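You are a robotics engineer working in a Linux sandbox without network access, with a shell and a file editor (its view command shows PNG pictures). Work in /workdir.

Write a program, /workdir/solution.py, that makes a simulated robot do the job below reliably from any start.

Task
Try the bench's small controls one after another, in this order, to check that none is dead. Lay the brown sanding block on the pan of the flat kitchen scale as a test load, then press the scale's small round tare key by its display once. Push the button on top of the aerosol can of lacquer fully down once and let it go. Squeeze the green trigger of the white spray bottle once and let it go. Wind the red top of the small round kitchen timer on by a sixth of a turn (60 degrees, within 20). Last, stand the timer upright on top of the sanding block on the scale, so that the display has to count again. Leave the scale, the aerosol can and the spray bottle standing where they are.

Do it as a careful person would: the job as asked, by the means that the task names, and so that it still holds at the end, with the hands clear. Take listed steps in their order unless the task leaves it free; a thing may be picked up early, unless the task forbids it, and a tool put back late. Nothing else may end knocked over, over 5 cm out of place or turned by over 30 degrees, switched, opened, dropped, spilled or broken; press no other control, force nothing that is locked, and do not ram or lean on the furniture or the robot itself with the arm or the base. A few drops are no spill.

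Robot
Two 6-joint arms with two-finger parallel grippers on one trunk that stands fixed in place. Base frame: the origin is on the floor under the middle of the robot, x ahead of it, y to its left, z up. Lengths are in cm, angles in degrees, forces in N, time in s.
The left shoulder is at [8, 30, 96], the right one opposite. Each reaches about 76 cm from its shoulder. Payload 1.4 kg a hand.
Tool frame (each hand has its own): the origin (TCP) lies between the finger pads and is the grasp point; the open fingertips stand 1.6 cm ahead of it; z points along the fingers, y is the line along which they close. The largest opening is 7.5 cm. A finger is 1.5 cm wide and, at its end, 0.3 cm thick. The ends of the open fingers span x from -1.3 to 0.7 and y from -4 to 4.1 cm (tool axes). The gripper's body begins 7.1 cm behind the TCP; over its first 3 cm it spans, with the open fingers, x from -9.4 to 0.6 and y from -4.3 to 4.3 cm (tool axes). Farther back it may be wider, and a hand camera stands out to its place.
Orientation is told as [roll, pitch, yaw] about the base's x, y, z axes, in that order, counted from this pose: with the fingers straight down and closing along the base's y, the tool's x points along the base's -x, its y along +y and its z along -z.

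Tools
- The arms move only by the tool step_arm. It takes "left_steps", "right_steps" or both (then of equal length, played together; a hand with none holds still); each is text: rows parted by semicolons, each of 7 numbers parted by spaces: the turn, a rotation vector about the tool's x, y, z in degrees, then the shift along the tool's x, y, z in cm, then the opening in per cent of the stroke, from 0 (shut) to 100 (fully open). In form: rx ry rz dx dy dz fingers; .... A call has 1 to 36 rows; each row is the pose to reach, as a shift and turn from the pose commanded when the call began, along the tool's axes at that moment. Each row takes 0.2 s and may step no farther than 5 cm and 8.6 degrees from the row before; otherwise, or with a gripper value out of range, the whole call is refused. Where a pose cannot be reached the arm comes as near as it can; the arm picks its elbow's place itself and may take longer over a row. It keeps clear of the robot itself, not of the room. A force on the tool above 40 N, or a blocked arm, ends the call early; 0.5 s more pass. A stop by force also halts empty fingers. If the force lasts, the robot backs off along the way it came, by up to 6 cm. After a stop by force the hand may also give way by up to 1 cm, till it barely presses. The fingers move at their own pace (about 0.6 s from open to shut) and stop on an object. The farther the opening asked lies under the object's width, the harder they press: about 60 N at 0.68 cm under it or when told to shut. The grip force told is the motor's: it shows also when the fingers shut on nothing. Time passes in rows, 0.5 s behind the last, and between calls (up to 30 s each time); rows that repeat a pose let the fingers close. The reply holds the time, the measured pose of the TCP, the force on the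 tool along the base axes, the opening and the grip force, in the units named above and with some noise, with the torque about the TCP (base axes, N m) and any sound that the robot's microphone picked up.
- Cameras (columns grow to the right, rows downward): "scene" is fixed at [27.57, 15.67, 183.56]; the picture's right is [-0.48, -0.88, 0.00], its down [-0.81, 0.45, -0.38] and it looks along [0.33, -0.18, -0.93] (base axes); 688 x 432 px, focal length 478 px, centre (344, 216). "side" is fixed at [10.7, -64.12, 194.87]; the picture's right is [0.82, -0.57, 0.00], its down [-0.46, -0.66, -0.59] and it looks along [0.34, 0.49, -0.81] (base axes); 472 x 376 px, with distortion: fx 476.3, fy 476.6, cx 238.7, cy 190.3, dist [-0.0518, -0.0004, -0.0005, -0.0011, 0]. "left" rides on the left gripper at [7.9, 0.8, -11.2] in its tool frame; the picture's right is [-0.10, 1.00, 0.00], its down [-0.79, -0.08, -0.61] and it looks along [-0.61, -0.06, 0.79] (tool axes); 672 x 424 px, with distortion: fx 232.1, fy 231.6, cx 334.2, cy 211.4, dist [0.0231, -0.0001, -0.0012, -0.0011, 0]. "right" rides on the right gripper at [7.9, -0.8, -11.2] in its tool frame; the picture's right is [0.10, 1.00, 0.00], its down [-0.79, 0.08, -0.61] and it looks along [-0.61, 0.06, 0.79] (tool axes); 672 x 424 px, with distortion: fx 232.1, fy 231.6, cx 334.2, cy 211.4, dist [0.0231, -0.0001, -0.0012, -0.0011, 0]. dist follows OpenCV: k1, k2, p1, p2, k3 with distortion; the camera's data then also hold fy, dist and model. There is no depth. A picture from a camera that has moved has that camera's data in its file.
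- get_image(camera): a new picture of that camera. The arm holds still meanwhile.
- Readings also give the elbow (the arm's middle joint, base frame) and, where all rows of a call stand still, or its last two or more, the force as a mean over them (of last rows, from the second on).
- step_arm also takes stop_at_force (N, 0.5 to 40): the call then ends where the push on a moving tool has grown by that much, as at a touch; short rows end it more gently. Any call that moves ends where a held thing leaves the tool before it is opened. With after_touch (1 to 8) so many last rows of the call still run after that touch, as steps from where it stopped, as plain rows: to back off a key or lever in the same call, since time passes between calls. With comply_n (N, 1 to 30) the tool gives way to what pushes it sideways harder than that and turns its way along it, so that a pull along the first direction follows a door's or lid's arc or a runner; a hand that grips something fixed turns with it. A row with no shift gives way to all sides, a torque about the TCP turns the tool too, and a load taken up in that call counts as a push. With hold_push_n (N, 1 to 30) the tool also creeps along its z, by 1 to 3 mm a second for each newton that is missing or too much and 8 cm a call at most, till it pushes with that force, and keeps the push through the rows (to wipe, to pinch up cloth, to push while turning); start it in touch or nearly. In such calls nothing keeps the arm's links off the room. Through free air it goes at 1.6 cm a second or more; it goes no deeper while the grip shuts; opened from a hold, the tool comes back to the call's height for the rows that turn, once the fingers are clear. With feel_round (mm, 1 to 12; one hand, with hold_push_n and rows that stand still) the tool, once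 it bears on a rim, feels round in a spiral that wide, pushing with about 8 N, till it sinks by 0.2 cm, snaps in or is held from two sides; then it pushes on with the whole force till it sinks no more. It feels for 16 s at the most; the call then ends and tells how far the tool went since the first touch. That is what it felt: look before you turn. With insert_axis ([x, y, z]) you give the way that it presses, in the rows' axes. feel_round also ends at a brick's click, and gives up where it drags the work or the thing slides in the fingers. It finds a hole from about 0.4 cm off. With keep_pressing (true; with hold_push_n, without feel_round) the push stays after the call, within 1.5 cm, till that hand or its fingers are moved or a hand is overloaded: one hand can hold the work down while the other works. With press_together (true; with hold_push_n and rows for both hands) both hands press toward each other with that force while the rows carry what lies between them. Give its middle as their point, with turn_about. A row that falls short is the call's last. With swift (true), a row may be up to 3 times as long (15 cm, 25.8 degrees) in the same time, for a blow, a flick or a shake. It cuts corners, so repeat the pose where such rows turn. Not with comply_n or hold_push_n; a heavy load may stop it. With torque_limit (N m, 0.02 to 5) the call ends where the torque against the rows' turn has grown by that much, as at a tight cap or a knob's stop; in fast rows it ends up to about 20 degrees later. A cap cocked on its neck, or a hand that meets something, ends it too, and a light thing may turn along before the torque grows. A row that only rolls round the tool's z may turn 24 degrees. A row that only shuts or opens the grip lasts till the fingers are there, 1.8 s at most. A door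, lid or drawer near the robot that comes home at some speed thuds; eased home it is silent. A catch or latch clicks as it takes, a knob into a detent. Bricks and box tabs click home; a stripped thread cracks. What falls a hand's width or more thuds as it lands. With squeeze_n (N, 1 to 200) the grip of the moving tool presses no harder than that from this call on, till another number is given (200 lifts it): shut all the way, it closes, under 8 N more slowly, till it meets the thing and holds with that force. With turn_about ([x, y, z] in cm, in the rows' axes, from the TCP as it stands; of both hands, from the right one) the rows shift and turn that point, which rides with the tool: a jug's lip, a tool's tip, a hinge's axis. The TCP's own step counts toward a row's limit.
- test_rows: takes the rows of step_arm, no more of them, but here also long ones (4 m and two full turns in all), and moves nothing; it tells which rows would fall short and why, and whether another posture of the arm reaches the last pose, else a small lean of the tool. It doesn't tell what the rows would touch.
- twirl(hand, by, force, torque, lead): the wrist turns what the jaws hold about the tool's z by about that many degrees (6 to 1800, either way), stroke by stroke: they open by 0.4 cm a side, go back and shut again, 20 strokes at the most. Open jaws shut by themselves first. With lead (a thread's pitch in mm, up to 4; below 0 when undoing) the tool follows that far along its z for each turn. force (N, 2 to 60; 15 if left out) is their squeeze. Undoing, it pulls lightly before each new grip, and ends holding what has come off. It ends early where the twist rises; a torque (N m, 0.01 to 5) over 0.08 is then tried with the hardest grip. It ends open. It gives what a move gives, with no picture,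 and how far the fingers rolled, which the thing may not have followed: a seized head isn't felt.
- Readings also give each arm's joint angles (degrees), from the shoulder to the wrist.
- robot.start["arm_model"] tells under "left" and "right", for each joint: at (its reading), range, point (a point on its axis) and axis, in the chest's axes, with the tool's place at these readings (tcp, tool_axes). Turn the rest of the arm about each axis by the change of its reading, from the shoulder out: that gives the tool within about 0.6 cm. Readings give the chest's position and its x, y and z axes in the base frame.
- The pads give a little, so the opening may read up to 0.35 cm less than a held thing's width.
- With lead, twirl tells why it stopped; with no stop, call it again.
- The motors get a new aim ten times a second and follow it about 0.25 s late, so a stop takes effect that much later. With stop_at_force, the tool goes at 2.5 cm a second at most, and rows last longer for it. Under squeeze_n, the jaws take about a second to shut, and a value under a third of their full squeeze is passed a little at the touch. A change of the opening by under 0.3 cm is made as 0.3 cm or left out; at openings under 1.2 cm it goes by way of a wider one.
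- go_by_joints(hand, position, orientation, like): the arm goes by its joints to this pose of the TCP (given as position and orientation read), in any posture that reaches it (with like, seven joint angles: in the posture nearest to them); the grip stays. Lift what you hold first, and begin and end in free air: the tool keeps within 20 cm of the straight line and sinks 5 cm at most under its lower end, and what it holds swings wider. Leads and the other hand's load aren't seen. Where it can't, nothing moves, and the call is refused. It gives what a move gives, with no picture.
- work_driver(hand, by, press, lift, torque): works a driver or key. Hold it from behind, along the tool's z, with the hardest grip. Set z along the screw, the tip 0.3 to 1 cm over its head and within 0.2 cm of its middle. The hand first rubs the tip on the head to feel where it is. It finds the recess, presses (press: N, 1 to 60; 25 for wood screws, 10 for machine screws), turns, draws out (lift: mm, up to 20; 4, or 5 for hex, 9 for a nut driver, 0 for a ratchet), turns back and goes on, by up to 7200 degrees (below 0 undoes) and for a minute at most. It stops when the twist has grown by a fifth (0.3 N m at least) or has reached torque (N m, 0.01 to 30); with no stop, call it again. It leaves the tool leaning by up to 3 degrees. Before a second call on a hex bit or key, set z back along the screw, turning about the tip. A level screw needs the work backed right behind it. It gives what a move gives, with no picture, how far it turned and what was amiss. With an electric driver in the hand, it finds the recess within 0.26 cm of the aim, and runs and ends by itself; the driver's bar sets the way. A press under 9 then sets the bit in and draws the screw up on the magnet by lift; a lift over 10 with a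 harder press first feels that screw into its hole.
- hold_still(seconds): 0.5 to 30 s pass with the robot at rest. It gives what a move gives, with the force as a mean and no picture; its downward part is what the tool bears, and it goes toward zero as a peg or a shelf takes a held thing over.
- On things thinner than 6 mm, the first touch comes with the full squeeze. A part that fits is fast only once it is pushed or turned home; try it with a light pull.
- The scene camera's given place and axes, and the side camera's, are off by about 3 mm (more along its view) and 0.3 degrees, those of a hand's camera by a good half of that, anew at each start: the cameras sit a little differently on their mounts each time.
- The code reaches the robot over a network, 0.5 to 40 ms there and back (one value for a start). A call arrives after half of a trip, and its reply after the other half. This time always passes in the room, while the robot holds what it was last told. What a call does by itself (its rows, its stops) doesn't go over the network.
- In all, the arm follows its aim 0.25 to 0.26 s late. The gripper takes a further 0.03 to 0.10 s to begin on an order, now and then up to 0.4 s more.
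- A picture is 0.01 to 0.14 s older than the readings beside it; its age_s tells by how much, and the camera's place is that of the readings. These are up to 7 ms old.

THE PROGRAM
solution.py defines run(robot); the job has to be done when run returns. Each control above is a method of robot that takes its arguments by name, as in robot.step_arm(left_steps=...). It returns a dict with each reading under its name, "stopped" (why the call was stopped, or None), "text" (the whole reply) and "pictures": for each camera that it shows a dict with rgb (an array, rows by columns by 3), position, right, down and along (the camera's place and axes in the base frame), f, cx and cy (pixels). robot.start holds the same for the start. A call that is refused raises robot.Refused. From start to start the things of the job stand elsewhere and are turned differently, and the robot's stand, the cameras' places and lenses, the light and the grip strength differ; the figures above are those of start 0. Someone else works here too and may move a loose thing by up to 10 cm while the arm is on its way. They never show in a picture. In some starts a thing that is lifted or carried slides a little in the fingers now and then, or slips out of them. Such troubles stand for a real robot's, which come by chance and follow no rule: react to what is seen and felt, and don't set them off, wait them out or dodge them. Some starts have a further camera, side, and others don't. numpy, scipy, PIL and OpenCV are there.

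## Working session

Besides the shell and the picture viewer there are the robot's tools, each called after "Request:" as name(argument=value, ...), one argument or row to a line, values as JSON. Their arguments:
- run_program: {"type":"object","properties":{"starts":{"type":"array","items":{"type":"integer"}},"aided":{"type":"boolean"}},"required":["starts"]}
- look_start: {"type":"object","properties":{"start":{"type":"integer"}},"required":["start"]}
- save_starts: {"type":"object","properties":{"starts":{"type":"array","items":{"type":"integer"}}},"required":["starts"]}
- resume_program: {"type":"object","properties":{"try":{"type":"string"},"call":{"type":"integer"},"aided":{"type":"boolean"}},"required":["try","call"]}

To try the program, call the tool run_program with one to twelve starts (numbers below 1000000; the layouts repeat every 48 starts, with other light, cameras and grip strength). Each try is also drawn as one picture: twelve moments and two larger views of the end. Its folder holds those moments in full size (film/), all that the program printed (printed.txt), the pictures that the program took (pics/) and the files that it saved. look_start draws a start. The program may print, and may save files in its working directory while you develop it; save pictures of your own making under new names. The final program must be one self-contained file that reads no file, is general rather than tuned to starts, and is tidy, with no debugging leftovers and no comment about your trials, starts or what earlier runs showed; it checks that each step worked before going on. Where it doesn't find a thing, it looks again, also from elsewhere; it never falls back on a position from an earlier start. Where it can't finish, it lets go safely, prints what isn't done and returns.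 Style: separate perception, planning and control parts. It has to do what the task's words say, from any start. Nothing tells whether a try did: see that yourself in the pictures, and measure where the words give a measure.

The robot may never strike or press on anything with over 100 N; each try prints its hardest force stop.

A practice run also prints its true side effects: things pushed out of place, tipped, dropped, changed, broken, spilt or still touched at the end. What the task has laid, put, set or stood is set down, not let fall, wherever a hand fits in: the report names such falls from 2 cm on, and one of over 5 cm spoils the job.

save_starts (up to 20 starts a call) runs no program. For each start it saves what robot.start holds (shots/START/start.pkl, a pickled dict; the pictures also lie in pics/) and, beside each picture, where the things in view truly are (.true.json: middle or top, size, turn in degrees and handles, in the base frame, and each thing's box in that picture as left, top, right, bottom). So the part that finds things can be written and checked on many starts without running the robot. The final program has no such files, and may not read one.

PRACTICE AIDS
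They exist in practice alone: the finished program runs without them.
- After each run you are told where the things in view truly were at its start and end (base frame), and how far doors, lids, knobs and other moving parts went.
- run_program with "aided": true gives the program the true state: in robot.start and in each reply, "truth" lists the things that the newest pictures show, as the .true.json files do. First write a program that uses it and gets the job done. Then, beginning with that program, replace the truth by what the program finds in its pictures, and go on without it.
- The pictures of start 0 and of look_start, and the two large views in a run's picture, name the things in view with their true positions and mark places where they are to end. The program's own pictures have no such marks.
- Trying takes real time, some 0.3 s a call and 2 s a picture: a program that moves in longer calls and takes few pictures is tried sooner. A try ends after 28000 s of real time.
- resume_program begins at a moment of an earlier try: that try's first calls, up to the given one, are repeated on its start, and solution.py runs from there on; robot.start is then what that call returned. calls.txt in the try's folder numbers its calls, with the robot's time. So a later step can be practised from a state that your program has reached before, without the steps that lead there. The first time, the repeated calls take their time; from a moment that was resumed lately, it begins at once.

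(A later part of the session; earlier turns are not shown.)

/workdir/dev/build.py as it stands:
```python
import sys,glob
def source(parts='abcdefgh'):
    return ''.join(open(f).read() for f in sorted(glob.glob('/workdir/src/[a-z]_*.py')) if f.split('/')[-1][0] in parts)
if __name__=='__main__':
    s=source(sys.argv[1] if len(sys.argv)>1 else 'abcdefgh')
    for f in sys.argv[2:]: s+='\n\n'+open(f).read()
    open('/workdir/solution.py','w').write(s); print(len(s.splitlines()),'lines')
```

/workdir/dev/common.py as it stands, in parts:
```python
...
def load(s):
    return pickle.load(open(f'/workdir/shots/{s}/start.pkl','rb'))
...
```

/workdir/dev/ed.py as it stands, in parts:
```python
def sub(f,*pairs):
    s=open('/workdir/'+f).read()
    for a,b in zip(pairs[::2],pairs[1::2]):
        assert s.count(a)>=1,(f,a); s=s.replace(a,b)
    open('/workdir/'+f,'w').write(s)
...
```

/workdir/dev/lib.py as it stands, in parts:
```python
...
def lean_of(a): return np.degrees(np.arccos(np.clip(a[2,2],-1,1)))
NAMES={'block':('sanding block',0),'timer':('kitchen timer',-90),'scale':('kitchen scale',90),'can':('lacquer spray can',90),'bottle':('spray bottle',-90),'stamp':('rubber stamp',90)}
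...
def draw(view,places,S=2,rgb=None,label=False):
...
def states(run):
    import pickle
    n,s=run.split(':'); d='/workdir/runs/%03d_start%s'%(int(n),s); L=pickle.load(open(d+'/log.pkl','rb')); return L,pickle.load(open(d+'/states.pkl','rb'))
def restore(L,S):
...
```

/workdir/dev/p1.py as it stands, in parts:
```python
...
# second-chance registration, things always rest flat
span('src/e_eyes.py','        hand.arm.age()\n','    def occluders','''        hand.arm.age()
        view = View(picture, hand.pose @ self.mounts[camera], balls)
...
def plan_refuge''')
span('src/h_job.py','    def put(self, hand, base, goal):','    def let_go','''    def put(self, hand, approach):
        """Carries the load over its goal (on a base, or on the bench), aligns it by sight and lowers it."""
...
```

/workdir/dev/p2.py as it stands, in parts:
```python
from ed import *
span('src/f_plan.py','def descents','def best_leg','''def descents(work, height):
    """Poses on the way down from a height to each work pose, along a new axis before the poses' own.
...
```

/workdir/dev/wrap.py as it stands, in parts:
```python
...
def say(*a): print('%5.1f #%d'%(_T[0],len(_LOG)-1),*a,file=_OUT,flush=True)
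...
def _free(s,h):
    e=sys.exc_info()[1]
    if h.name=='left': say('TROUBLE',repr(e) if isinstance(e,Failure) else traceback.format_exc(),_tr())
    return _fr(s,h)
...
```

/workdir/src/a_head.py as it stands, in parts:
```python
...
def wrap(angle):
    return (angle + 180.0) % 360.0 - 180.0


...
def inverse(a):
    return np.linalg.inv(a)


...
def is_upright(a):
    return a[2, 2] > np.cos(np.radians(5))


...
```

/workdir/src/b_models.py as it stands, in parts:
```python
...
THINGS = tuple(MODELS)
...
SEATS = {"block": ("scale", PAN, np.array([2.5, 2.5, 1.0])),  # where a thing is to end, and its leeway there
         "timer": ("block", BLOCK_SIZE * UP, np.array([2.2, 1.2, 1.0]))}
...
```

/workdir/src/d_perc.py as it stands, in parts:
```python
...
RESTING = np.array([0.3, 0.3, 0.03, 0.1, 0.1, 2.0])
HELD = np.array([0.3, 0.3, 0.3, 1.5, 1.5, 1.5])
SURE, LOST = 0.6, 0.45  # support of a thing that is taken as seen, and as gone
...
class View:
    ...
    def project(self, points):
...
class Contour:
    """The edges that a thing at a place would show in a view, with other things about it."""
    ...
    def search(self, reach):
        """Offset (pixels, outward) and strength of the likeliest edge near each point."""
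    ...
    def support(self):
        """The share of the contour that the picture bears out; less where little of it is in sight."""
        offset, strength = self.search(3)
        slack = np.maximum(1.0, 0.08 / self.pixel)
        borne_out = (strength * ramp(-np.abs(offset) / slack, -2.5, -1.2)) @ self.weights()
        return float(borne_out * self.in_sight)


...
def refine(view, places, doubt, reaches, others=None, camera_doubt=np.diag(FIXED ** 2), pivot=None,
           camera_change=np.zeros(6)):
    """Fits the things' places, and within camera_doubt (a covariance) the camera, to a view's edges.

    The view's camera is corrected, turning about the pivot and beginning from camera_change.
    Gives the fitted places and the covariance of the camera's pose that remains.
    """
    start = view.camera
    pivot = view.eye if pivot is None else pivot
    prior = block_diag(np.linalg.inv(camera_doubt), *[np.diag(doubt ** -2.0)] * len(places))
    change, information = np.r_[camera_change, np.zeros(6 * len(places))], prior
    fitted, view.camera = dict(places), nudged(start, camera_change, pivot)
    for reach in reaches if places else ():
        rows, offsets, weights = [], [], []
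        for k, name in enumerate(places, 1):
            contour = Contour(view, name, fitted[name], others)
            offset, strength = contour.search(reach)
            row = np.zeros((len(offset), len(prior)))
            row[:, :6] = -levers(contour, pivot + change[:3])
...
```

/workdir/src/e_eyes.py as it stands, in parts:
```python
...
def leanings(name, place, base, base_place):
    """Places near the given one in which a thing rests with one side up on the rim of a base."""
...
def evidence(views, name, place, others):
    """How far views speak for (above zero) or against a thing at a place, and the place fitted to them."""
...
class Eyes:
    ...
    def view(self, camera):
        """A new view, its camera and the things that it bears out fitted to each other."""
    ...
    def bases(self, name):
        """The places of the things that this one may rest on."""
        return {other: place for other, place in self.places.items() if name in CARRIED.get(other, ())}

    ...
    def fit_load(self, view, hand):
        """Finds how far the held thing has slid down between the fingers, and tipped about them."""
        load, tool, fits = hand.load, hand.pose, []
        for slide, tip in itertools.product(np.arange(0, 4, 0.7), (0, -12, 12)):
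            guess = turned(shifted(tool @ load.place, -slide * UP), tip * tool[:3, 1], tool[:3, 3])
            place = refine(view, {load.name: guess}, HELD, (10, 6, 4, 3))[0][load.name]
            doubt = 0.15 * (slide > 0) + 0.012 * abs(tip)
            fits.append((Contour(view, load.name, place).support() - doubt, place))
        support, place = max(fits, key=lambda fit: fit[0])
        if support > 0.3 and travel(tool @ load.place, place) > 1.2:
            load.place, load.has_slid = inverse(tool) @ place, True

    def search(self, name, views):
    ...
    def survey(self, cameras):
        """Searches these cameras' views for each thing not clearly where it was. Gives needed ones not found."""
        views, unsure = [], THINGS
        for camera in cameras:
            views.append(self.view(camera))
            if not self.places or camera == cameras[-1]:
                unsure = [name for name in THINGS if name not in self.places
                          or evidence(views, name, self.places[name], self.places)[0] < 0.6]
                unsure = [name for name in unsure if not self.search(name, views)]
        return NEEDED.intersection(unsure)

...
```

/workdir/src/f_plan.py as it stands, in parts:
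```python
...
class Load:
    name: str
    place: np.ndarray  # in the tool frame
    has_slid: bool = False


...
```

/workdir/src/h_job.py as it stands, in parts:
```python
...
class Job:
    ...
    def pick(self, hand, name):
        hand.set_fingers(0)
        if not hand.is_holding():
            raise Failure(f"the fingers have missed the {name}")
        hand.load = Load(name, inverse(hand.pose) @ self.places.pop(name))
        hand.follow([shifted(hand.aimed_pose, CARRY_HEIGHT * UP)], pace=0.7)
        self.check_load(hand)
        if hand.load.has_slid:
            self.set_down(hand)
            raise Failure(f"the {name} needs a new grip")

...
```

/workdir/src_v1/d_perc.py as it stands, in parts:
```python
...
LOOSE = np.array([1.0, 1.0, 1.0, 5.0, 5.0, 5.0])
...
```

```bash
cd /workdir/dev; export OMP_NUM_THREADS=1; for s in 46 41 28; do grep -B8 -A12 -m1 DROP ../runs/032_start$s/out.txt | grep -E "view|search|look|TROU" | cut -c1-150; echo; done; cat > t32.py <<'E'
from lib import *
import sys,re
ims=[]
for run in sys.argv[2:]:
    name=sys.argv[1]
    run,k=(run+'@0').split('@')[:2]
    L,SS=states(run); n,s=run.split(':')
    i=int([re.search(r'#(\d+)',l).group(1) for l in open('/workdir/runs/%03d_start%s/out.txt'%(int(n),s)) if 'DROP' in l][int(k)])
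    S=[x for x in SS if x['i']==i-3][0]; E=restore(L,S); views=[E.view(c) for c in('scene','side','left','right')]
    others={k:v for k,v in E.places.items() if k!=name}; last=E.places[name]
    def sup(g): return ' '.join('%.2f'%Contour(v,name,refine(v,{name:g},RESTING,(5,3),others)[0][name],others).support() for v in views)
    E.search(name,views); p=E.places[name]; print(run,'found',p[:3,3],lean_of(p).round(),sup(p),evidence(views,name,p,others)[0],S['truth'][NAMES[name][0]]['tilt'])
    for b,bp in E.bases(name).items():
        for g in leanings(name,p,b,bp): print('   ',g[:3,3],lean_of(g).round(),sup(g),round(evidence(views,name,g,others)[0],2))
    row=[]
    for v in views:
        c=v.project(p[:3,3]).astype(int); im=np.pad(draw(v,{name:p},2),((160,160),(160,160),(0,0))); c=np.clip(c,0,[v.rgb.shape[1]-1,v.rgb.shape[0]-1]); row.append(im[2*c[1]+30:2*c[1]+290,2*c[0]:2*c[0]+320])
    ims.append(np.hstack(row))
cv2.imwrite('../out/z.png',np.vstack(ims)[...,::-1])
E
python3 t32.py block 32:46 32:41 32:28
```

```text
 58.3 #30 view scene sc0.99 ti0.70 ca0.76 bo0.68 st0.90 bl0.18
 58.3 #31 view side sc0.78 ti0.73 ca0.73 bo0.76 st0.99 bl0.64
 58.3 #32 view left sc0.84 ti0.72 ca0.75 bo0.61 st0.68 bl0.33 d=[ 0.  -0.1  0.2 -0.3 -0.4 -0.1]
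 58.3 #33 view right sc0.75 ti0.85 ca0.60 bo0.83 st0.74 bl0.52 d=[-0.  -0.  -0.  -0.1  0.  -0. ]
 68.0 #35 view left sc0.93 ca0.56 bo0.77 bl0.05 d=[-0.1  0.1 -0.2  0.5  0.4  0.4]
 68.0 #36 view scene sc0.98 ca0.76 bo0.70 st0.92 bl0.18
 68.0 #37 view side sc0.79 ti0.72 ca0.74 bo0.77 bl0.70
 68.0 #37 search block bl(61.7,17.5,81.1|119 lean10)
 68.0 #37 look NO bl(61.7,17.5,81.1|119 lean10)  T bl[61.3, 17.6, 82.6]|-61,10 ti[67.5, 31.0, 81.7]|-138,0 0.0 -0.0 -0.0 -0.0
 73.0 #39 view left sc0.93 ti0.50 ca0.54 bo0.47 bl0.96 d=[-0.  -0.2 -0.  -0.  -0.2 -0.5]
 73.0 #39 look ok bl(61.5,17.7,81.1|118 lean10)  T bl[61.3, 17.6, 82.6]|-61,10 ti[67.5, 31.0, 81.7]|-138,0 0.0 -0.0 -0.0 -0.0

 54.6 #29 view scene sc0.94 ti0.92 ca0.67 bo0.68 st0.89 bl0.95
 54.6 #30 view side sc0.96 ti0.75 ca0.83 bo0.75 st0.94 bl0.98
 54.6 #31 view left sc0.91 ti0.66 ca0.83 bo0.62 st0.87 bl0.67 d=[-0.2 -0.3  0.  -0.5  0.1 -0.2]
 54.6 #32 view right sc0.72 ti0.84 ca0.39 bo0.73 st0.56 bl0.57 d=[-0.  -0.  -0.1  0.   0.   0.3]
 63.1 #34 view left sc0.95 ti0.81 ca0.56 bo0.71 st0.10 bl0.60 d=[ 0.2 -0.   0.   0.1 -0.4  0.2]
 63.1 #34 look ok bl(50.6,18.0,80.0|102)  T bl[50.3, 18.5, 82.5]|-79,10 ti[58.7, 18.9, 81.7]|-71,0 0.0 -0.0 -0.0 -0.0
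 68.1 #37 view left sc0.87 ti0.73 ca0.37 st0.84 bl0.54 d=[-0.2  0.1  0.1  0.3  0.3  0.3]
 68.1 #37 look ok bl(50.6,18.0,80.0|102)  T bl[50.3, 18.5, 82.5]|-79,10 ti[58.7, 18.9, 81.7]|-71,0 0.0 -0.0 -0.0 -0.0

 55.6 #31 view scene sc1.00 ti0.75 ca0.69 bo0.62 st0.91 bl0.04
 55.6 #32 view side sc0.82 ti0.74 ca0.74 bo0.73 st0.93 bl0.82
 55.6 #33 view left sc0.90 ti0.65 ca0.83 bo0.64 st0.54 bl0.38 d=[-0.1 -0.1 -0.1 -0.2  0.2  0.1]
 55.6 #34 view right sc0.89 ti0.97 ca0.77 bo0.84 st0.81 bl0.65 d=[ 0.  -0.   0.  -0.1 -0.2 -0. ]
 66.2 #36 view left sc0.73 ti0.74 bl0.10 d=[-0.1 -0.3  0.   0.2 -0.3  0. ]
 66.2 #37 view scene sc1.00 ti0.73 ca0.69 bo0.63 st0.87
 66.2 #38 view side sc0.81 ti0.75 ca0.73 bo0.73 st0.94 bl0.97
 66.2 #38 search block bl(61.3,7.5,80.9|14 lean13)
 66.2 #38 look NO bl(61.3,7.5,80.9|14 lean13)  T bl[61.4, 8.1, 82.3]|14,17 ti[59.7, 22.4, 81.7]|16,0 0.0 -0.0 -0.0 -0.0
 70.2 #40 view left sc0.66 ti0.78 st0.73 bl0.51 d=[ 0.   0.1 -0.  -0.2  0.1  0.1]
 70.2 #40 look ok bl(61.3,7.5,80.9|14 lean13)  T bl[61.4, 8.1, 82.3]|14,17 ti[59.7, 22.4, 81.7]|16,0 0.0 -0.0 -0.0 -0.0

32:46 found [61.75 17.16 81.1 ] 10.0 1.00 1.00 0.83 0.92 2.381531515069455 10
    [61.75 17.24 81.12] 10.0 1.00 1.00 0.82 0.95 2.37
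    [61.76 15.38 81.38] 13.0 0.51 0.52 0.36 0.68 0.66
    [61.76 14.14 81.64] 16.0 0.00 0.02 0.04 0.43 -0.9
    [61.77 13.26 81.89] 18.0 0.00 0.01 0.04 0.35 -1.0
32:41 found [49.99 17.57 81.08] 11.0 1.00 1.00 0.76 0.86 2.2375876312438097 10
    [49.98 17.34 81.07] 10.0 1.00 1.00 0.76 0.85 2.23
    [49.96 15.47 81.33] 13.0 0.53 0.47 0.45 0.69 0.74
    [49.95 14.23 81.58] 16.0 0.47 0.40 0.39 0.37 0.22
32:28 found [61.13  7.43 80.94] 13.0 1.00 0.95 0.91 0.76 2.225583819476441 17
    [61.13  7.02 80.96] 13.0 1.00 0.94 0.84 0.76 2.21
    [61.13  5.76 81.14] 16.0 0.26 0.20 0.32 0.68 0.07
    [61.13  4.86 81.31] 18.0 0.21 0.13 0.08 0.45 -0.52
    [61.13  4.19 81.49] 21.0 0.02 0.10 0.01 0.20 -1.07
    [61.13  3.69 81.66] 23.0 0.00 0.05 0.01 0.15 -1.18
```

View /workdir/out/z.png

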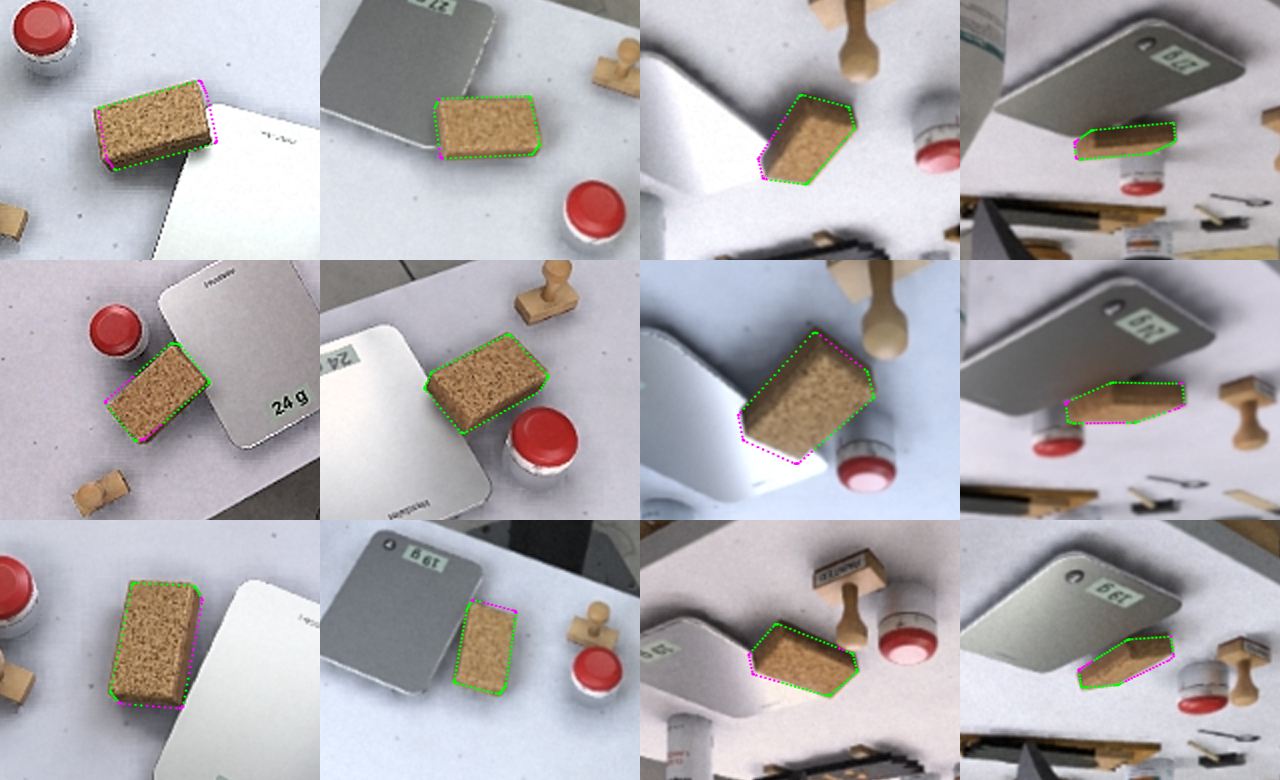

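```bash
cd /workdir/dev; grep -B9 -A3 -m1 TROUBLE ../runs/032_start46/out.txt | cut -c1-210;  grep -B6 -A1 TROUBLE ../runs/032_start41/out.txt | cut -c1-210 | head -30
```

```text
 31.7 #20 settle [-0.01 -0.08 -0.01 -0.31  0.29  0.02]
 31.7 #21 view left sc0.75 bl0.93 ti0.74 ca0.62 st0.81 d=[-0.   0.   0.1  0.1  0.  -0. ]
 31.7 #21 look ok bl(50.5,20.4,80.0|179)  T bl[50.5, 20.2, 81.5]|-1,0 ti[67.5, 31.0, 81.7]|-138,0 0.0 -0.0 -0.0 -0.0
 34.6 #22 set_fingers (0,) 6.12 T bl[50.5, 20.1, 81.5]|-2,0 ti[67.5, 31.0, 81.7]|-138,0 0.0 -0.0 -0.0 -0.0
 36.6 #23 follow l 1 (50.7,20.4,84.1 az-1 t49) lag [ 0.2 -0.1  0.2 -0.5 -0.3 -0.1]
 36.6 #24 view left sc0.80 ti0.73 ca0.65 st0.80 bl0.90 d=[ 0.   0.  -0.1 -0.1 -0.1  0.1] load bl(50.6,20.4,82.1|179)
 36.6 #24 look ok   T bl[50.6, 20.1, 83.7]|-2,0 ti[67.5, 31.0, 81.7]|-138,0 0.0 -0.0 -0.0 -0.0
 46.8 #26 follow l 3 (62.0,16.5,85.6 az-75 t49) lag [ 0.  -0.   0.3 -0.1 -0.3  0.1]
 48.9 #27 set_fingers (7.5,) 7.49 T bl[61.3, 17.6, 82.6]|-61,10 ti[67.5, 31.0, 81.7]|-138,0 0.0 -0.0 -0.0 -0.0
 48.9 #27 TROUBLE NoneType: None
 bl[61.3, 17.6, 82.6]|-61,10 ti[67.5, 31.0, 81.7]|-138,0 0.0 -0.0 -0.0 -0.0
 48.9 #27 set_fingers (7.5,) 7.49 T bl[61.3, 17.6, 82.6]|-61,10 ti[67.5, 31.0, 81.7]|-138,0 0.0 -0.0 -0.0 -0.0
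 52.3 #28 follow l 2 (62.0,16.4,90.6 az-75 t58) lag [-0.2 -0.1 -0.7  0.3  0.8 -0. ]
 35.5 #22 set_fingers (0,) 6.13 T bl[43.2, 20.6, 81.5]|-11,0 ti[58.7, 18.9, 81.7]|-71,0 0.0 -0.0 -0.0 -0.0
 37.4 #23 follow l 1 (43.4,20.6,85.0 az-11 t24) lag [ 0.2 -0.   0.2 -0.4 -0.1  0.3]
 37.4 #24 view left sc0.92 ti0.75 ca0.67 st0.88 bl1.00 d=[ 0.  -0.  -0.2 -0.   0.1  0.1] load bl(43.4,20.5,82.0|168)
 37.4 #24 look ok   T bl[43.3, 20.6, 83.6]|-11,0 ti[58.7, 18.9, 81.7]|-71,0 0.0 -0.0 -0.0 -0.0
 44.0 #25 follow l 2 (48.4,16.4,86.5 az-77 t24) lag [ 0.   0.   0.1  0.1 -0.1  0.4]
 46.1 #26 set_fingers (7.5,) 7.50 T bl[48.3, 17.7, 82.6]|-68,10 ti[58.7, 18.9, 81.7]|-71,0 0.0 -0.0 -0.0 -0.0
 46.1 #26 TROUBLE NoneType: None
 bl[48.3, 17.7, 82.6]|-68,10 ti[58.7, 18.9, 81.7]|-71,0 0.0 -0.0 -0.0 -0.0
--
 72.9 #39 follow l 1 (49.9,21.0,85.1 az-77 t29) lag [0.  0.  0.  0.2 0.2 0.3]
 72.9 #40 view left sc0.83 ti0.77 ca0.57 st0.79 bl1.00 d=[ 0.1 -0.  -0.1 -0.  -0.1 -0.2] load bl(50.4,18.3,83.1|100 lean7)
 72.9 #40 look ok   T bl[50.5, 18.6, 84.6]|-79,10 ti[58.7, 18.9, 81.7]|-71,0 0.0 -0.0 -0.0 -0.0
 75.8 #41 follow l 1 (49.9,21.0,82.6 az-77 t29) lag [-0.1 -0.   0.   0.1 -0.1 -0.1]
 77.7 #42 set_fingers (7.5,) 7.46 T bl[50.6, 18.6, 82.5]|-80,10 ti[58.7, 18.9, 81.7]|-71,0 0.0 -0.0 -0.0 -0.0
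 81.0 #43 follow l 2 (50.0,21.0,87.6 az-77 t38) lag [ 0.1  0.1  0.   0.5 -0.2 -0. ]
 81.0 #43 TROUBLE Failure('the block needs a new grip') bl[50.6, 18.6, 82.5]|-80,10 ti[58.7, 18.9, 81.7]|-71,0 0.0 -0.0 -0.0 -0.0
 81.0 #43 set_fingers (7.5,) 7.46 T bl[50.6, 18.6, 82.5]|-80,10 ti[58.7, 18.9, 81.7]|-71,0 0.0 -0.0 -0.0 -0.0
--
104.6 #55 follow l 1 (50.4,21.0,84.7 az-79 t39) lag [ 0.1 -0.   0.  -0.   0.2  0.3]
104.6 #56 view left sc0.90 ti0.75 ca0.66 bo0.53 st0.82 bl1.00 d=[-0.1 -0.2 -0.1 -0.5  0.4 -0.1] load bl(50.8,18.3,83.0|99 lean7)
104.6 #56 look ok   T bl[50.9, 18.6, 84.7]|-80,9 ti[58.7, 18.9, 81.7]|-71,0 0.0 -0.0 -0.0 -0.0
107.5 #57 follow l 1 (50.4,21.0,82.4 az-79 t39) lag [-0.1  0.   0.   0.   0.2 -0. ]
109.7 #58 set_fingers (7.5,) 7.50 T bl[50.9, 18.6, 82.5]|-81,10 ti[58.7, 18.9, 81.7]|-71,0 0.0 -0.0 -0.0 -0.0
113.0 #59 follow l 2 (50.4,21.0,87.4 az-79 t48) lag [0.1 0.1 0.1 0.2 0.1 0.2]
113.0 #59 TROUBLE Failure('the block needs a new grip') bl[50.9, 18.6, 82.5]|-81,10 ti[58.7, 18.9, 81.7]|-71,0 0.0 -0.0 -0.0 -0.0
113.0 #59 set_fingers (7.5,) 7.50 T bl[50.9, 18.6, 82.5]|-81,10 ti[58.7, 18.9, 81.7]|-71,0 0.0 -0.0 -0.0 -0.0
--
142.6 #77 follow l 1 (50.4,21.3,84.8 az-78 t45) lag [ 0.1  0.1  0.1 -0.2  0.2  0.1]
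142.6 #78 view left sc0.91 ti0.68 ca0.64 bo0.68 st0.78 bl0.98 d=[ 0.  -0.   0.  -0.1 -0.2 -0.2] load bl(50.9,18.5,82.8|99 lean8)
142.6 #78 look ok   T bl[50.9, 18.6, 84.3]|-81,10 ti[58.7, 18.9, 81.7]|-71,0 0.0 -0.0 -0.0 -0.0
```

```bash
cd /workdir/dev; grep -n "RESTING" ../src/*.py; cat > /tmp/e6.py <<'E'
import sys; sys.path.insert(0,'/workdir/dev')
from ed import *
sub('src/d_perc.py','''HELD = np.array([0.3, 0.3, 0.3, 1.5, 1.5, 1.5])''','''LOOSE = np.array([0.3, 0.3, 0.3, 1.5, 1.5, 1.5])''',
'''    prior = block_diag(np.linalg.inv(camera_doubt), *[np.diag(doubt ** -2.0)] * len(places))
''','''    doubts = [LOOSE if doubt is RESTING and not is_upright(place) else doubt for place in places.values()]
    prior = block_diag(np.linalg.inv(camera_doubt), *[np.diag(each ** -2.0) for each in doubts])
''','''    The view's camera is corrected, turning''','''    A thing that rests askew is taken as loose. The view's camera is corrected, turning''',
''', turning about the pivot and beginning from camera_change.
    Gives the fitted places and the covariance of the camera's pose that remains.
''',''', turning about the pivot and
    beginning from camera_change. Gives the fitted places and the camera's covariance that remains.
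''')
sub('src/e_eyes.py','HELD','LOOSE','''            load.place, load.has_slid = inverse(tool) @ place, True
''','''            load.slide += (tool @ load.place - place)[2, 3]
            load.place = inverse(tool) @ place
''','''                unsure = [name for name in THINGS if name not in self.places
''','''                unsure = [name for name in THINGS if name not in self.places or name in SEATS
''','''"""Searches these cameras' views for each thing not clearly where it was. Gives needed ones not found."""''',
'''"""Searches these cameras' views for the things that may have moved. Gives the needed ones not found."""''')
sub('src/f_plan.py','''    place: np.ndarray  # in the tool frame
    has_slid: bool = False
''','''    place: np.ndarray   # in the tool frame
    slide: float = 0.0  # how far it has sunk in the fingers
''')
sub('src/h_job.py','if hand.load.has_slid:','if hand.load.slide > 0.9:')
sub('dev/wrap.py',"if h.name=='left': say('TROUBLE'","if h.name=='left' and e: say('TROUBLE'")
E
python3 /tmp/e6.py; export OMP_NUM_THREADS=1; python3 t32.py block 32:28 | head -1; cd ..; python3 dev/build.py abcdefgh dev/wrap.py dev/drop.py
```

```text
../src/d_perc.py:7:RESTING = np.array([0.3, 0.3, 0.03, 0.1, 0.1, 2.0])
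../src/d_perc.py:254:            place = refine(view, {name: place}, np.maximum(RESTING, free), reaches)[0][name]
../src/e_eyes.py:73:        fitted = refine(view, {name: place}, RESTING, (5, 3), others)[0][name]
../src/e_eyes.py:131:            fitted, remaining = refine(view, chosen, RESTING, (8, 5, 3, 3), others, doubt, pivot, change)
32:28 found [61.47  7.45 80.64] 14.0 1.00 1.00 0.98 0.83 2.408054268144398 17
1830 lines
```

Request:
run_program(
  starts=[46,41,28],
  aided=true,
)

```text
start 46: the program ran to its end; ended at 204 s after 97 calls; force stops 0; side effects: sanding block doesn't lie flat; picture: runs/033_start46/film.png
truly, at the start (base frame, cm): sanding block middle [50.5, 20.2, 81.5], turned -1.0 degrees; kitchen scale pan top [56.8, 5.0, 81.8], turned -90.0 degrees; kitchen scale tare button middle [46.4, -0.5, 81.9], slid to -0.0 (shut 0.0, open 0.2); lacquer spray button middle [65.0, -13.0, 99.2], slid to -0.0 (shut 0.0, open 0.3); spray bottle trigger middle [50.0, -24.9, 102.5], turned to -0.0 degrees (shut 0.0, open 20.0); dial middle [67.5, 31.0, 84.8], turned to 0.0 degrees (shut 0.0, open 355.0); kitchen timer middle [67.5, 31.0, 81.7], turned -138.0 degrees; rubber stamp middle [48.0, 30.0, 83.9], turned -90.0 degrees; spray bottle middle [50.0, -21.3, 93.5], turned 90.0 degrees; kitchen scale middle [55.0, 5.0, 80.9], turned -90.0 degrees; middle table drawer middle [61.1, 55.0, 70.1], slid to 0.0 (shut 0.0, open 32.0); right table drawer middle [61.1, 4.5, 70.1], slid to 0.0 (shut 0.0, open 32.0); lacquer spray can middle [65.0, -13.0, 89.0], turned -90.0 degrees
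truly, at the end (base frame, cm): sanding block middle [60.6, 17.3, 82.6], turned -90.0 degrees; kitchen scale pan top [56.8, 5.0, 81.8], turned -90.0 degrees; kitchen scale tare button middle [46.4, -0.5, 81.9], slid to -0.0 (shut 0.0, open 0.2); lacquer spray button middle [65.0, -13.0, 99.2], slid to -0.0 (shut 0.0, open 0.3); spray bottle trigger middle [50.0, -24.9, 102.5], turned to -0.0 degrees (shut 0.0, open 20.0); dial middle [67.5, 31.0, 84.8], turned to 0.0 degrees (shut 0.0, open 355.0); kitchen timer middle [67.5, 31.0, 81.7], turned -138.0 degrees; spray bottle middle [50.0, -21.3, 93.5], turned 90.0 degrees; rubber stamp middle [48.0, 30.0, 83.9], turned -90.0 degrees
truly, parts that move: kitchen scale tare button slides from 0 (shut) to 2 (open) mm: -0 at the start, -0 to -0 on the way, -0 at the end; lacquer spray button slides from 0 (shut) to 3 (open) mm: -0 at the start, -0 to -0 on the way, -0 at the end; spray bottle trigger turns from 0 (shut) to 20 (open) degrees: -0 at the start, -0 to -0 on the way, -0 at the end; dial turns from 0 (shut) to 355 (open) degrees: 0 at the start, 0 to 0 on the way, 0 at the end; middle table drawer slides from 0 (shut) to 320 (open) mm: 0 at the start, 0 to 0 on the way, 0 at the end; right table drawer slides from 0 (shut) to 320 (open) mm: 0 at the start, 0 to 0 on the way, 0 at the end
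DROP block on scale: true [61.3, 17.2, 82.6]|-63,11  seen bl(61.9,17.3,82.4|119 lean10)
DROP block on scale: true [57.9, 18.5, 82.5]|-79,10  seen bl(58.3,18.4,82.4|103 lean9)
FAILED no hand can carry the block

start 41: the program ran to its end; ended at 673 s after 335 calls; force stops 0; side effects: timer on the floor; picture: runs/033_start41/film.png
truly, at the start (base frame, cm): sanding block middle [43.2, 20.7, 81.5], turned -11.0 degrees; kitchen scale pan top [51.8, 5.0, 81.8], turned -90.0 degrees; kitchen scale tare button middle [41.4, -0.5, 81.9], slid to -0.0 (shut 0.0, open 0.2); lacquer spray button middle [60.0, -13.0, 99.2], slid to -0.0 (shut 0.0, open 0.3); spray bottle trigger middle [45.0, -24.9, 102.5], turned to -0.0 degrees (shut 0.0, open 20.0); dial middle [58.7, 18.9, 84.8], turned to 0.0 degrees (shut 0.0, open 355.0); kitchen timer middle [58.7, 18.9, 81.7], turned -71.0 degrees; rubber stamp middle [43.0, 30.0, 83.9], turned -90.0 degrees; spray bottle middle [45.0, -21.3, 93.5], turned 90.0 degrees; lacquer spray can middle [60.0, -13.0, 89.0], turned -90.0 degrees; kitchen scale middle [50.0, 5.0, 80.9], turned -90.0 degrees; right table drawer middle [56.1, 4.5, 70.1], slid to 0.0 (shut 0.0, open 32.0); middle table drawer middle [56.1, 55.0, 70.1], slid to 0.0 (shut 0.0, open 32.0)
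truly, at the end (base frame, cm): sanding block middle [51.8, 4.7, 83.3], turned -152.0 degrees; kitchen scale pan top [51.8, 5.0, 81.8], turned -90.0 degrees; kitchen scale tare button middle [41.4, -0.5, 81.9], slid to -0.0 (shut 0.0, open 0.2); lacquer spray button middle [60.0, -13.0, 99.2], slid to -0.0 (shut 0.0, open 0.3); spray bottle trigger middle [45.0, -24.9, 102.5], turned to -0.0 degrees (shut 0.0, open 20.0); spray bottle middle [45.0, -21.3, 93.5], turned 90.0 degrees; rubber stamp middle [43.0, 32.1, 83.9], turned -90.0 degrees; lacquer spray can middle [60.0, -13.0, 89.0], turned -90.0 degrees
truly, parts that move: kitchen scale tare button slides from 0 (shut) to 2 (open) mm: -0 at the start, -0 to -0 on the way, -0 at the end; lacquer spray button slides from 0 (shut) to 3 (open) mm: -0 at the start, -0 to -0 on the way, -0 at the end; spray bottle trigger turns from 0 (shut) to 20 (open) degrees: -0 at the start, -0 to -0 on the way, -0 at the end; dial turns from 0 (shut) to 355 (open) degrees: 0 at the start, 0 to 3.2 on the way, 1 at the end; right table drawer slides from 0 (shut) to 320 (open) mm: 0 at the start, 0 to 0 on the way, 0 at the end; middle table drawer slides from 0 (shut) to 320 (open) mm: 0 at the start, 0 to 0 on the way, 0 at the end
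DROP block on scale: true [48.0, 18.4, 82.5]|-70,9  seen bl(48.5,18.0,82.1|109 lean9)
DROP block on scale: true [48.8, 18.4, 82.5]|-106,9  seen bl(49.1,18.3,82.2|72 lean10)
DROP block on scale: true [44.2, 16.9, 82.6]|-90,12  seen bl(44.6,16.6,82.4|89 lean11)
DROP timer on scale: true [56.2, 15.9, 82.7]|-70,23  seen ti(56.6,15.6,82.7|0 lean23)
DROP timer on scale: true [52.9, 15.9, 82.7]|-84,23  seen ti(53.3,15.9,82.5|0 lean18)
DROP timer on block: true [13.5, 84.8, 1.7]|-46,0  seen ti(51.1,8.7,83.5|0)
FAILED cannot get a clear sight of the timer

start 28: the program ran to its end; ended at 275 s after 131 calls; force stops 0; side effects: timer tipped; picture: runs/033_start28/film.png
truly, at the start (base frame, cm): sanding block middle [48.9, 11.0, 81.5], turned -14.0 degrees; kitchen scale pan top [61.8, -5.0, 81.8], turned -90.0 degrees; kitchen scale tare button middle [51.4, -10.5, 81.9], slid to -0.0 (shut 0.0, open 0.2); lacquer spray button middle [70.0, -23.0, 99.2], slid to -0.0 (shut 0.0, open 0.3); spray bottle trigger middle [55.0, -34.9, 102.5], turned to -0.0 degrees (shut 0.0, open 20.0); dial middle [59.7, 22.4, 84.8], turned to 0.0 degrees (shut 0.0, open 355.0); kitchen timer middle [59.7, 22.4, 81.7], turned 16.0 degrees; rubber stamp middle [53.0, 20.0, 83.9], turned -90.0 degrees; spray bottle middle [55.0, -31.3, 93.5], turned 90.0 degrees; middle table drawer middle [66.1, 45.0, 70.1], slid to 0.0 (shut 0.0, open 32.0); kitchen scale middle [60.0, -5.0, 80.9], turned -90.0 degrees; lacquer spray can middle [70.0, -23.0, 89.0], turned -90.0 degrees
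truly, at the end (base frame, cm): sanding block middle [62.3, -5.3, 83.3], turned -30.0 degrees; kitchen scale pan top [61.8, -5.0, 81.8], turned -90.0 degrees; kitchen scale tare button middle [51.4, -10.5, 81.9], slid to -0.0 (shut 0.0, open 0.2); lacquer spray button middle [70.0, -23.0, 99.2], slid to -0.0 (shut 0.0, open 0.3); spray bottle trigger middle [55.0, -34.9, 102.5], turned to -0.0 degrees (shut 0.0, open 20.0); dial middle [63.8, 12.4, 83.1], turned to 1.5 degrees (shut 0.0, open 355.0); kitchen timer middle [64.2, 9.4, 83.1], turned 7.0 degrees; kitchen scale middle [60.0, -5.0, 80.9], turned -90.0 degrees; right table drawer middle [66.1, -5.5, 70.1], slid to 0.0 (shut 0.0, open 32.0); rubber stamp middle [53.0, 20.0, 83.9], turned -90.0 degrees; lacquer spray can middle [70.0, -23.0, 89.0], turned -90.0 degrees; spray bottle middle [55.0, -31.3, 93.5], turned 90.0 degrees; drying batten middle [105.0, -8.0, 80.9], turned -88.0 degrees; middle table drawer middle [66.1, 45.0, 70.1], slid to 0.0 (shut 0.0, open 32.0)
truly, parts that move: kitchen scale tare button slides from 0 (shut) to 2 (open) mm: -0 at the start, -0 to -0 on the way, -0 at the end; lacquer spray button slides from 0 (shut) to 3 (open) mm: -0 at the start, -0 to -0 on the way, -0 at the end; spray bottle trigger turns from 0 (shut) to 20 (open) degrees: -0 at the start, -0 to -0 on the way, -0 at the end; dial turns from 0 (shut) to 355 (open) degrees: 0 at the start, 0 to 1.6 on the way, 1.5 at the end; middle table drawer slides from 0 (shut) to 320 (open) mm: 0 at the start, 0 to 0 on the way, 0 at the end; right table drawer slides from 0 (shut) to 320 (open) mm: 0 at the start, 0 to 0 on the way, 0 at the end
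DROP block on scale: true [60.9, 8.1, 81.5]|-2,0  seen bl(60.9,7.7,81.5|-2)
DROP block on scale: true [63.6, 7.2, 82.4]|-10,19  seen bl(63.8,7.0,82.1|-11 lean16)
DROP block on scale: true [65.0, 7.3, 81.5]|-2,0  seen bl(65.1,6.9,81.5|-3)
FAILED the left arm was stopped (left hand out of reach, approached as far as the arm can)
```

```bash
cd /workdir/runs; grep -E "DROP|TROUBLE|STOP|search bl" 033_start46/out.txt | cut -c1-210 | head -24; echo; grep -E "DROP|TROUBLE|STOP" 033_start41/out.txt | cut -c1-210 | head -12; echo;  tail -22 033_start28/out.txt | cut -c1-200
```

```text
  1.5 #3 search block bl(51.1,20.7,80.0|178)
  1.5 #6 search block bl(50.9,20.6,80.0|178)
 16.6 #11 search block bl(51.0,20.5,80.0|-1)
 24.7 #16 search block bl(51.0,20.6,80.0|177)
 66.2 #32 search block bl(61.9,17.0,80.9|119 lean10)
 66.2 #32 DROP block on scale: true [61.3, 17.2, 82.6]|-63,11  seen bl(61.9,17.3,82.4|119 lean10)
132.0 #63 search block bl(58.3,18.2,80.9|103 lean9)
132.0 #63 DROP block on scale: true [57.9, 18.5, 82.5]|-79,10  seen bl(58.3,18.4,82.4|103 lean9)
165.5 #77 STOP stopped in row 6 (left hand): the held thing left the tool; the commanded pose is now the measured one
166.2 #78 TROUBLE Failure('the left arm was stopped (stopped in row 6 (left hand): the held thing left the tool; the commanded pose is now the measured one)') bl[58.3, 16.4, 82.7]|-83,12 ti[67.5, 31.0, 81.7]|-1
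177.5 #85 search block bl(61.0,16.9,80.9|90 lean10)
177.5 #85 TROUBLE Failure('no hand can carry the block') bl[60.6, 17.3, 82.6]|-90,11 ti[67.5, 31.0, 81.7]|-138,0 0.0 -0.0 -0.0 -0.0
177.5 #89 search block bl(61.0,16.9,80.9|89 lean11)
177.5 #89 TROUBLE Failure('no hand can carry the block') bl[60.6, 17.3, 82.6]|-90,11 ti[67.5, 31.0, 81.7]|-138,0 0.0 -0.0 -0.0 -0.0
177.5 #93 search block bl(61.0,16.9,80.9|89 lean11)
177.5 #93 TROUBLE Failure('no hand can carry the block') bl[60.6, 17.3, 82.6]|-90,11 ti[67.5, 31.0, 81.7]|-138,0 0.0 -0.0 -0.0 -0.0
177.5 #97 search block bl(61.0,16.9,80.9|89 lean11)
177.5 #97 TROUBLE Failure('no hand can carry the block') bl[60.6, 17.3, 82.6]|-90,11 ti[67.5, 31.0, 81.7]|-138,0 0.0 -0.0 -0.0 -0.0

 62.3 #32 DROP block on scale: true [48.0, 18.4, 82.5]|-70,9  seen bl(48.5,18.0,82.1|109 lean9)
138.7 #71 DROP block on scale: true [48.8, 18.4, 82.5]|-106,9  seen bl(49.1,18.3,82.2|72 lean10)
208.2 #105 DROP block on scale: true [44.2, 16.9, 82.6]|-90,12  seen bl(44.6,16.6,82.4|89 lean11)
277.8 #137 DROP timer on scale: true [56.2, 15.9, 82.7]|-70,23  seen ti(56.6,15.6,82.7|0 lean23)
343.1 #167 DROP timer on scale: true [52.9, 15.9, 82.7]|-84,23  seen ti(53.3,15.9,82.5|0 lean18)
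441.9 #214 DROP timer on block: true [13.5, 84.8, 1.7]|-46,0  seen ti(51.1,8.7,83.5|0)
455.7 #226 TROUBLE Failure('cannot get a clear sight of the timer') bl[51.8, 4.7, 83.3]|-152,0 ti[13.5, 84.8, 1.7]|-46,0 1.0 -0.0 -0.0 -0.0
506.1 #253 TROUBLE Failure('cannot get a clear sight of the timer') bl[51.8, 4.7, 83.3]|-152,0 ti[13.5, 84.8, 1.7]|-46,0 1.0 -0.0 -0.0 -0.0
559.3 #280 TROUBLE Failure('cannot get a clear sight of the timer') bl[51.8, 4.7, 83.3]|-152,0 ti[13.5, 84.8, 1.7]|-46,0 1.0 -0.0 -0.0 -0.0
613.0 #307 TROUBLE Failure('cannot get a clear sight of the timer') bl[51.8, 4.7, 83.3]|-152,0 ti[13.5, 84.8, 1.7]|-46,0 1.0 -0.0 -0.0 -0.0
665.8 #334 TROUBLE Failure('cannot get a clear sight of the timer') bl[51.8, 4.7, 83.3]|-152,0 ti[13.5, 84.8, 1.7]|-46,0 1.0 -0.0 -0.0 -0.0

246.6 #117 follow l 2 (62.2,-5.3,89.7 az-30 t59) lag [-0.1  0.  -0.4  0.2  0.3  0.3]
246.6 #118 view left sc0.83 ca0.45 bo0.39 bl0.77 d=[-0.  -0.   0.1 -0.   0.   0.1]
246.6 #118 look ok bl(62.2,-5.3,81.8|-29)  T bl[62.3, -5.3, 83.3]|-30,0 ti[59.7, 22.4, 81.7]|16,0 0.0 -0.0 -0.0 -0.0
252.8 #119 follow l 2 (60.0,22.5,90.7 az-68 t66) lag [-0.  -0.1  0.2  0.1  0.   0.2]
252.8 #119 set_fingers (7.5,) 7.50 T bl[62.3, -5.3, 83.3]|-30,0 ti[59.7, 22.4, 81.7]|16,0 0.0 -0.0 -0.0 -0.0
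252.8 #120 view left sc0.31 ti0.93 ca0.56 bo0.70 st0.78 bl1.00 d=[-0.1 -0.2  0.3 -0.4  0.3 -0.2]
252.8 #120 look ok ti(59.8,22.5,80.0|1)  T bl[62.3, -5.3, 83.3]|-30,0 ti[59.7, 22.4, 81.7]|16,0 0.0 -0.0 -0.0 -0.0
255.0 #121 follow l 1 (59.8,22.5,90.7 az-68 t66) lag [-0.1 -0.  -0.1  0.2 -0.5 -0.1]
255.0 #121 settle [-0.11 -0.04 -0.08  0.19 -0.46 -0.12]
258.6 #122 follow l 1 (59.8,22.5,84.2 az-68 t55) lag [ 0.1  0.   0.2  0.2 -0.1 -0.1]
258.6 #122 settle [ 0.06  0.01  0.2   0.18 -0.14 -0.14]
258.6 #123 view left sc0.34 ti0.80 ca0.78 st0.75 d=[ 0.   0.2 -0.   0.1 -0.1  0.2]
258.6 #123 look ok ti(59.8,22.3,80.0|1)  T bl[62.3, -5.3, 83.3]|-30,0 ti[59.7, 22.4, 81.7]|16,0 0.0 -0.0 -0.0 -0.0
260.4 #124 settle [ 0.04  0.    0.1   0.07 -0.08 -0.05]
260.4 #125 view left sc0.36 ti0.83 ca0.81 st0.76 d=[-0.  -0.   0.   0.  -0.  -0.1]
260.4 #125 look ok ti(59.8,22.3,80.0|1)  T bl[62.3, -5.3, 83.3]|-30,0 ti[59.7, 22.4, 81.7]|16,0 0.0 -0.0 -0.0 -0.0
263.2 #126 set_fingers (0,) 6.10 T bl[62.3, -5.3, 83.3]|-30,0 ti[59.7, 22.4, 81.7]|16,0 0.0 -0.0 -0.0 -0.0
265.1 #127 follow l 1 (59.8,22.2,86.2 az-68 t54) lag [ 0.  -0.  -0.2 -0.1  0.3  0.1]
265.1 #128 view left sc0.56 bo0.42 st0.85 bl0.62 ti0.67 d=[ 0.   0.  -0.1  0.1  0.1  0.1] load ti(59.6,22.2,81.6|1)
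265.1 #128 look ok   T bl[62.3, -5.3, 83.3]|-30,0 ti[59.6, 22.4, 83.4]|16,1 0.0 -0.0 -0.0 -0.0
273.4 #129 follow l 4 (65.7,3.2,87.9 az-40 t54) lag [ 0.2  0.   0.4 -0.2 -0.3 -0. ]
275.4 #131 cpu 54.592951335
```

```bash
cd /workdir/dev; export OMP_NUM_THREADS=1; cat > t33.py <<'E'
import sys,glob,pickle,numpy as np
for d in sorted(sum((glob.glob('/workdir/runs/%03d_start*'%int(a)) for a in sys.argv[1:]),[])):
    L=pickle.load(open(d+'/log.pkl','rb')); prev={}; hands={}; near={}
    for i,(n,k,o) in enumerate(L):
        if not o: continue
        for h in('left','right'):
            if h+'_position' in o: hands[h]=np.array(o[h+'_position'])
        for t in o.get('truth',[]):
            if t['name'] not in('sanding block','kitchen timer','rubber stamp','spray bottle','lacquer spray can','kitchen scale'): continue
            c=np.array(t['centre']); dist=min(np.linalg.norm(c-p) for p in hands.values())
            if t['name'] in prev:
                c0,y0,d0,i0=prev[t['name']]
                if np.linalg.norm(c-c0)>1.0 and (d0>9 or t['name'] not in('sanding block','kitchen timer')): print(d[-11:],i0,i,t['name'],c0,y0,'->',c,t['yaw'],'hand dist %.0f %.0f'%(d0,dist))
            prev[t['name']]=c,t['yaw'],dist,i
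E
python3 t33.py 22 23 24 25 26 30 31
```

```text
/022_start0 62 63 spray bottle [ 56.  -26.3  93.6] 89.0 -> [ 55.  -26.2  93.5] 89.0 hand dist 7 9
/022_start0 71 72 spray bottle [ 56.1 -26.2  93.6] 89.0 -> [ 55.  -26.2  93.5] 88.0 hand dist 7 9
/022_start0 83 84 spray bottle [ 56.  -26.3  93.6] 87.0 -> [ 55.  -26.2  93.5] 87.0 hand dist 7 9
/022_start0 116 117 spray bottle [ 56.1 -26.2  93.6] 85.0 -> [ 55.1 -26.1  93.5] 85.0 hand dist 7 9
/022_start0 126 127 spray bottle [ 56.4 -26.2  93.6] 84.0 -> [ 55.1 -26.1  93.5] 84.0 hand dist 7 9
/022_start0 145 146 spray bottle [ 56.1 -26.3  93.6] 83.0 -> [ 55.1 -26.   93.5] 83.0 hand dist 7 9
/022_start0 155 156 spray bottle [ 56.3 -26.2  93.6] 82.0 -> [ 55.1 -26.   93.5] 82.0 hand dist 7 9
/022_start0 169 170 spray bottle [ 56.2 -26.2  93.6] 81.0 -> [ 55.1 -25.9  93.5] 81.0 hand dist 7 9
/022_start0 183 184 spray bottle [ 56.5 -26.2  93.6] 80.0 -> [ 55.1 -25.9  93.5] 80.0 hand dist 7 9
/022_start0 212 213 spray bottle [ 56.2 -26.1  93.6] 78.0 -> [ 55.1 -25.8  93.5] 78.0 hand dist 7 9
/022_start0 249 250 spray bottle [ 56.3 -26.1  93.6] 75.0 -> [ 55.2 -25.7  93.5] 74.0 hand dist 7 9
/022_start7 47 48 sanding block [62.3  4.9 83.3] -11.0 -> [55.1  5.9 83.3] -11.0 hand dist 16 8
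024_start20 61 62 kitchen timer [60.2 17.6 81.7] 34.0 -> [55.7 20.5 81.7] 36.0 hand dist 11 7
/024_start3 72 73 kitchen timer [63.6  9.6 81.7] -100.0 -> [72.4  9.5 81.7] -98.0 hand dist 10 9
025_start10 63 64 kitchen timer [62.9 13.7 81.7] 178.0 -> [65.7 18.9 81.7] -177.0 hand dist 12 9
025_start15 86 87 kitchen timer [60.7 27.2 81.7] 56.0 -> [64.8 19.5 81.7] 74.0 hand dist 12 10
025_start21 35 36 sanding block [42.9 14.3 81.5] -89.0 -> [46.3 16.5 81.5] -88.0 hand dist 10 6
030_start31 16 17 sanding block [43.8 14.4 81.5] 18.0 -> [49.  13.7 81.5] 17.0 hand dist 36 9
030_start35 106 107 sanding block [51.8 -4.9 83.3] -90.0 -> [46.9 -9.8 83.3] -57.0 hand dist 21 9
030_start36 57 58 kitchen timer [56.5 22.7 81.7] -26.0 -> [58.8 14.4 81.7] -23.0 hand dist 39 13
```

```bash
cd /workdir/dev; export OMP_NUM_THREADS=1; cat t4.py | head -30
```

```text
from lib import *
import time
from multiprocessing import Pool
def desc(a,place):
    W=place@a.work; z=W[:3,2]; return '%s r%.1f az%d t%d'%(a.hand[0],a.rating,bearing(-W[:3,0]+z),np.degrees(np.arccos(-z[2])).round())
def one(s):
    st=load(s); arms={h:Arm(st,h) for h in HANDS}; P=true_places(truth(s)); t=time.time(); out=[str(s)]
    goals=turned_round(P['scale']@pose(PAN),10)
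    a=plan_leg(arms,P,'block',goals); g=a.goal; out.append('B(%d,%d,%d) '%(*P['block'][:2,3],yaw_of(P['block']))+desc(a,P['block'])+' off%.1f>%d'%(abs(a.work[0,3]),yaw_of(g)))
    if a.rating<2:
        r,sp=plan_stopover(arms,P,'block',goals); out.append('stop %.1f'%r+('' if sp is None else '(%d,%d,%d)'%(*sp[0][:2,3],yaw_of(sp[0]))))
    P['block']=g
    for f,n in((plan_key,'scale'),(plan_button,'can'),(plan_trigger,'bottle')):
        try: out.append(n[0]+' '+desc(f(arms,P),P[n]))
        except Failure as e: out.append(str(e))
    a=plan_winding(arms,P); turn=a.turn; out.append('W '+desc(a,P['timer'])+' %d'%turn)
    a=plan_leg(arms,P,'timer',alike('timer',P['block']@pose(UP*3))); out.append('T '+desc(a,P['timer'])+' z%.1f'%a.work[2,3])
    return ' | '.join(out)+' %.0fs'%(time.time()-t)
if __name__=='__main__':
    st=load(0)
    for h in HANDS: A=Arm(st,h); print(A.postures(PARKS[h]),A.slack(A.postures(PARKS[h])))
    for h,p in LOOKOUTS: A=Arm(st,h); print(A.postures(p),A.slack(A.postures(p)))
    for r in Pool(2).imap(one,range(48)): print(r)
```

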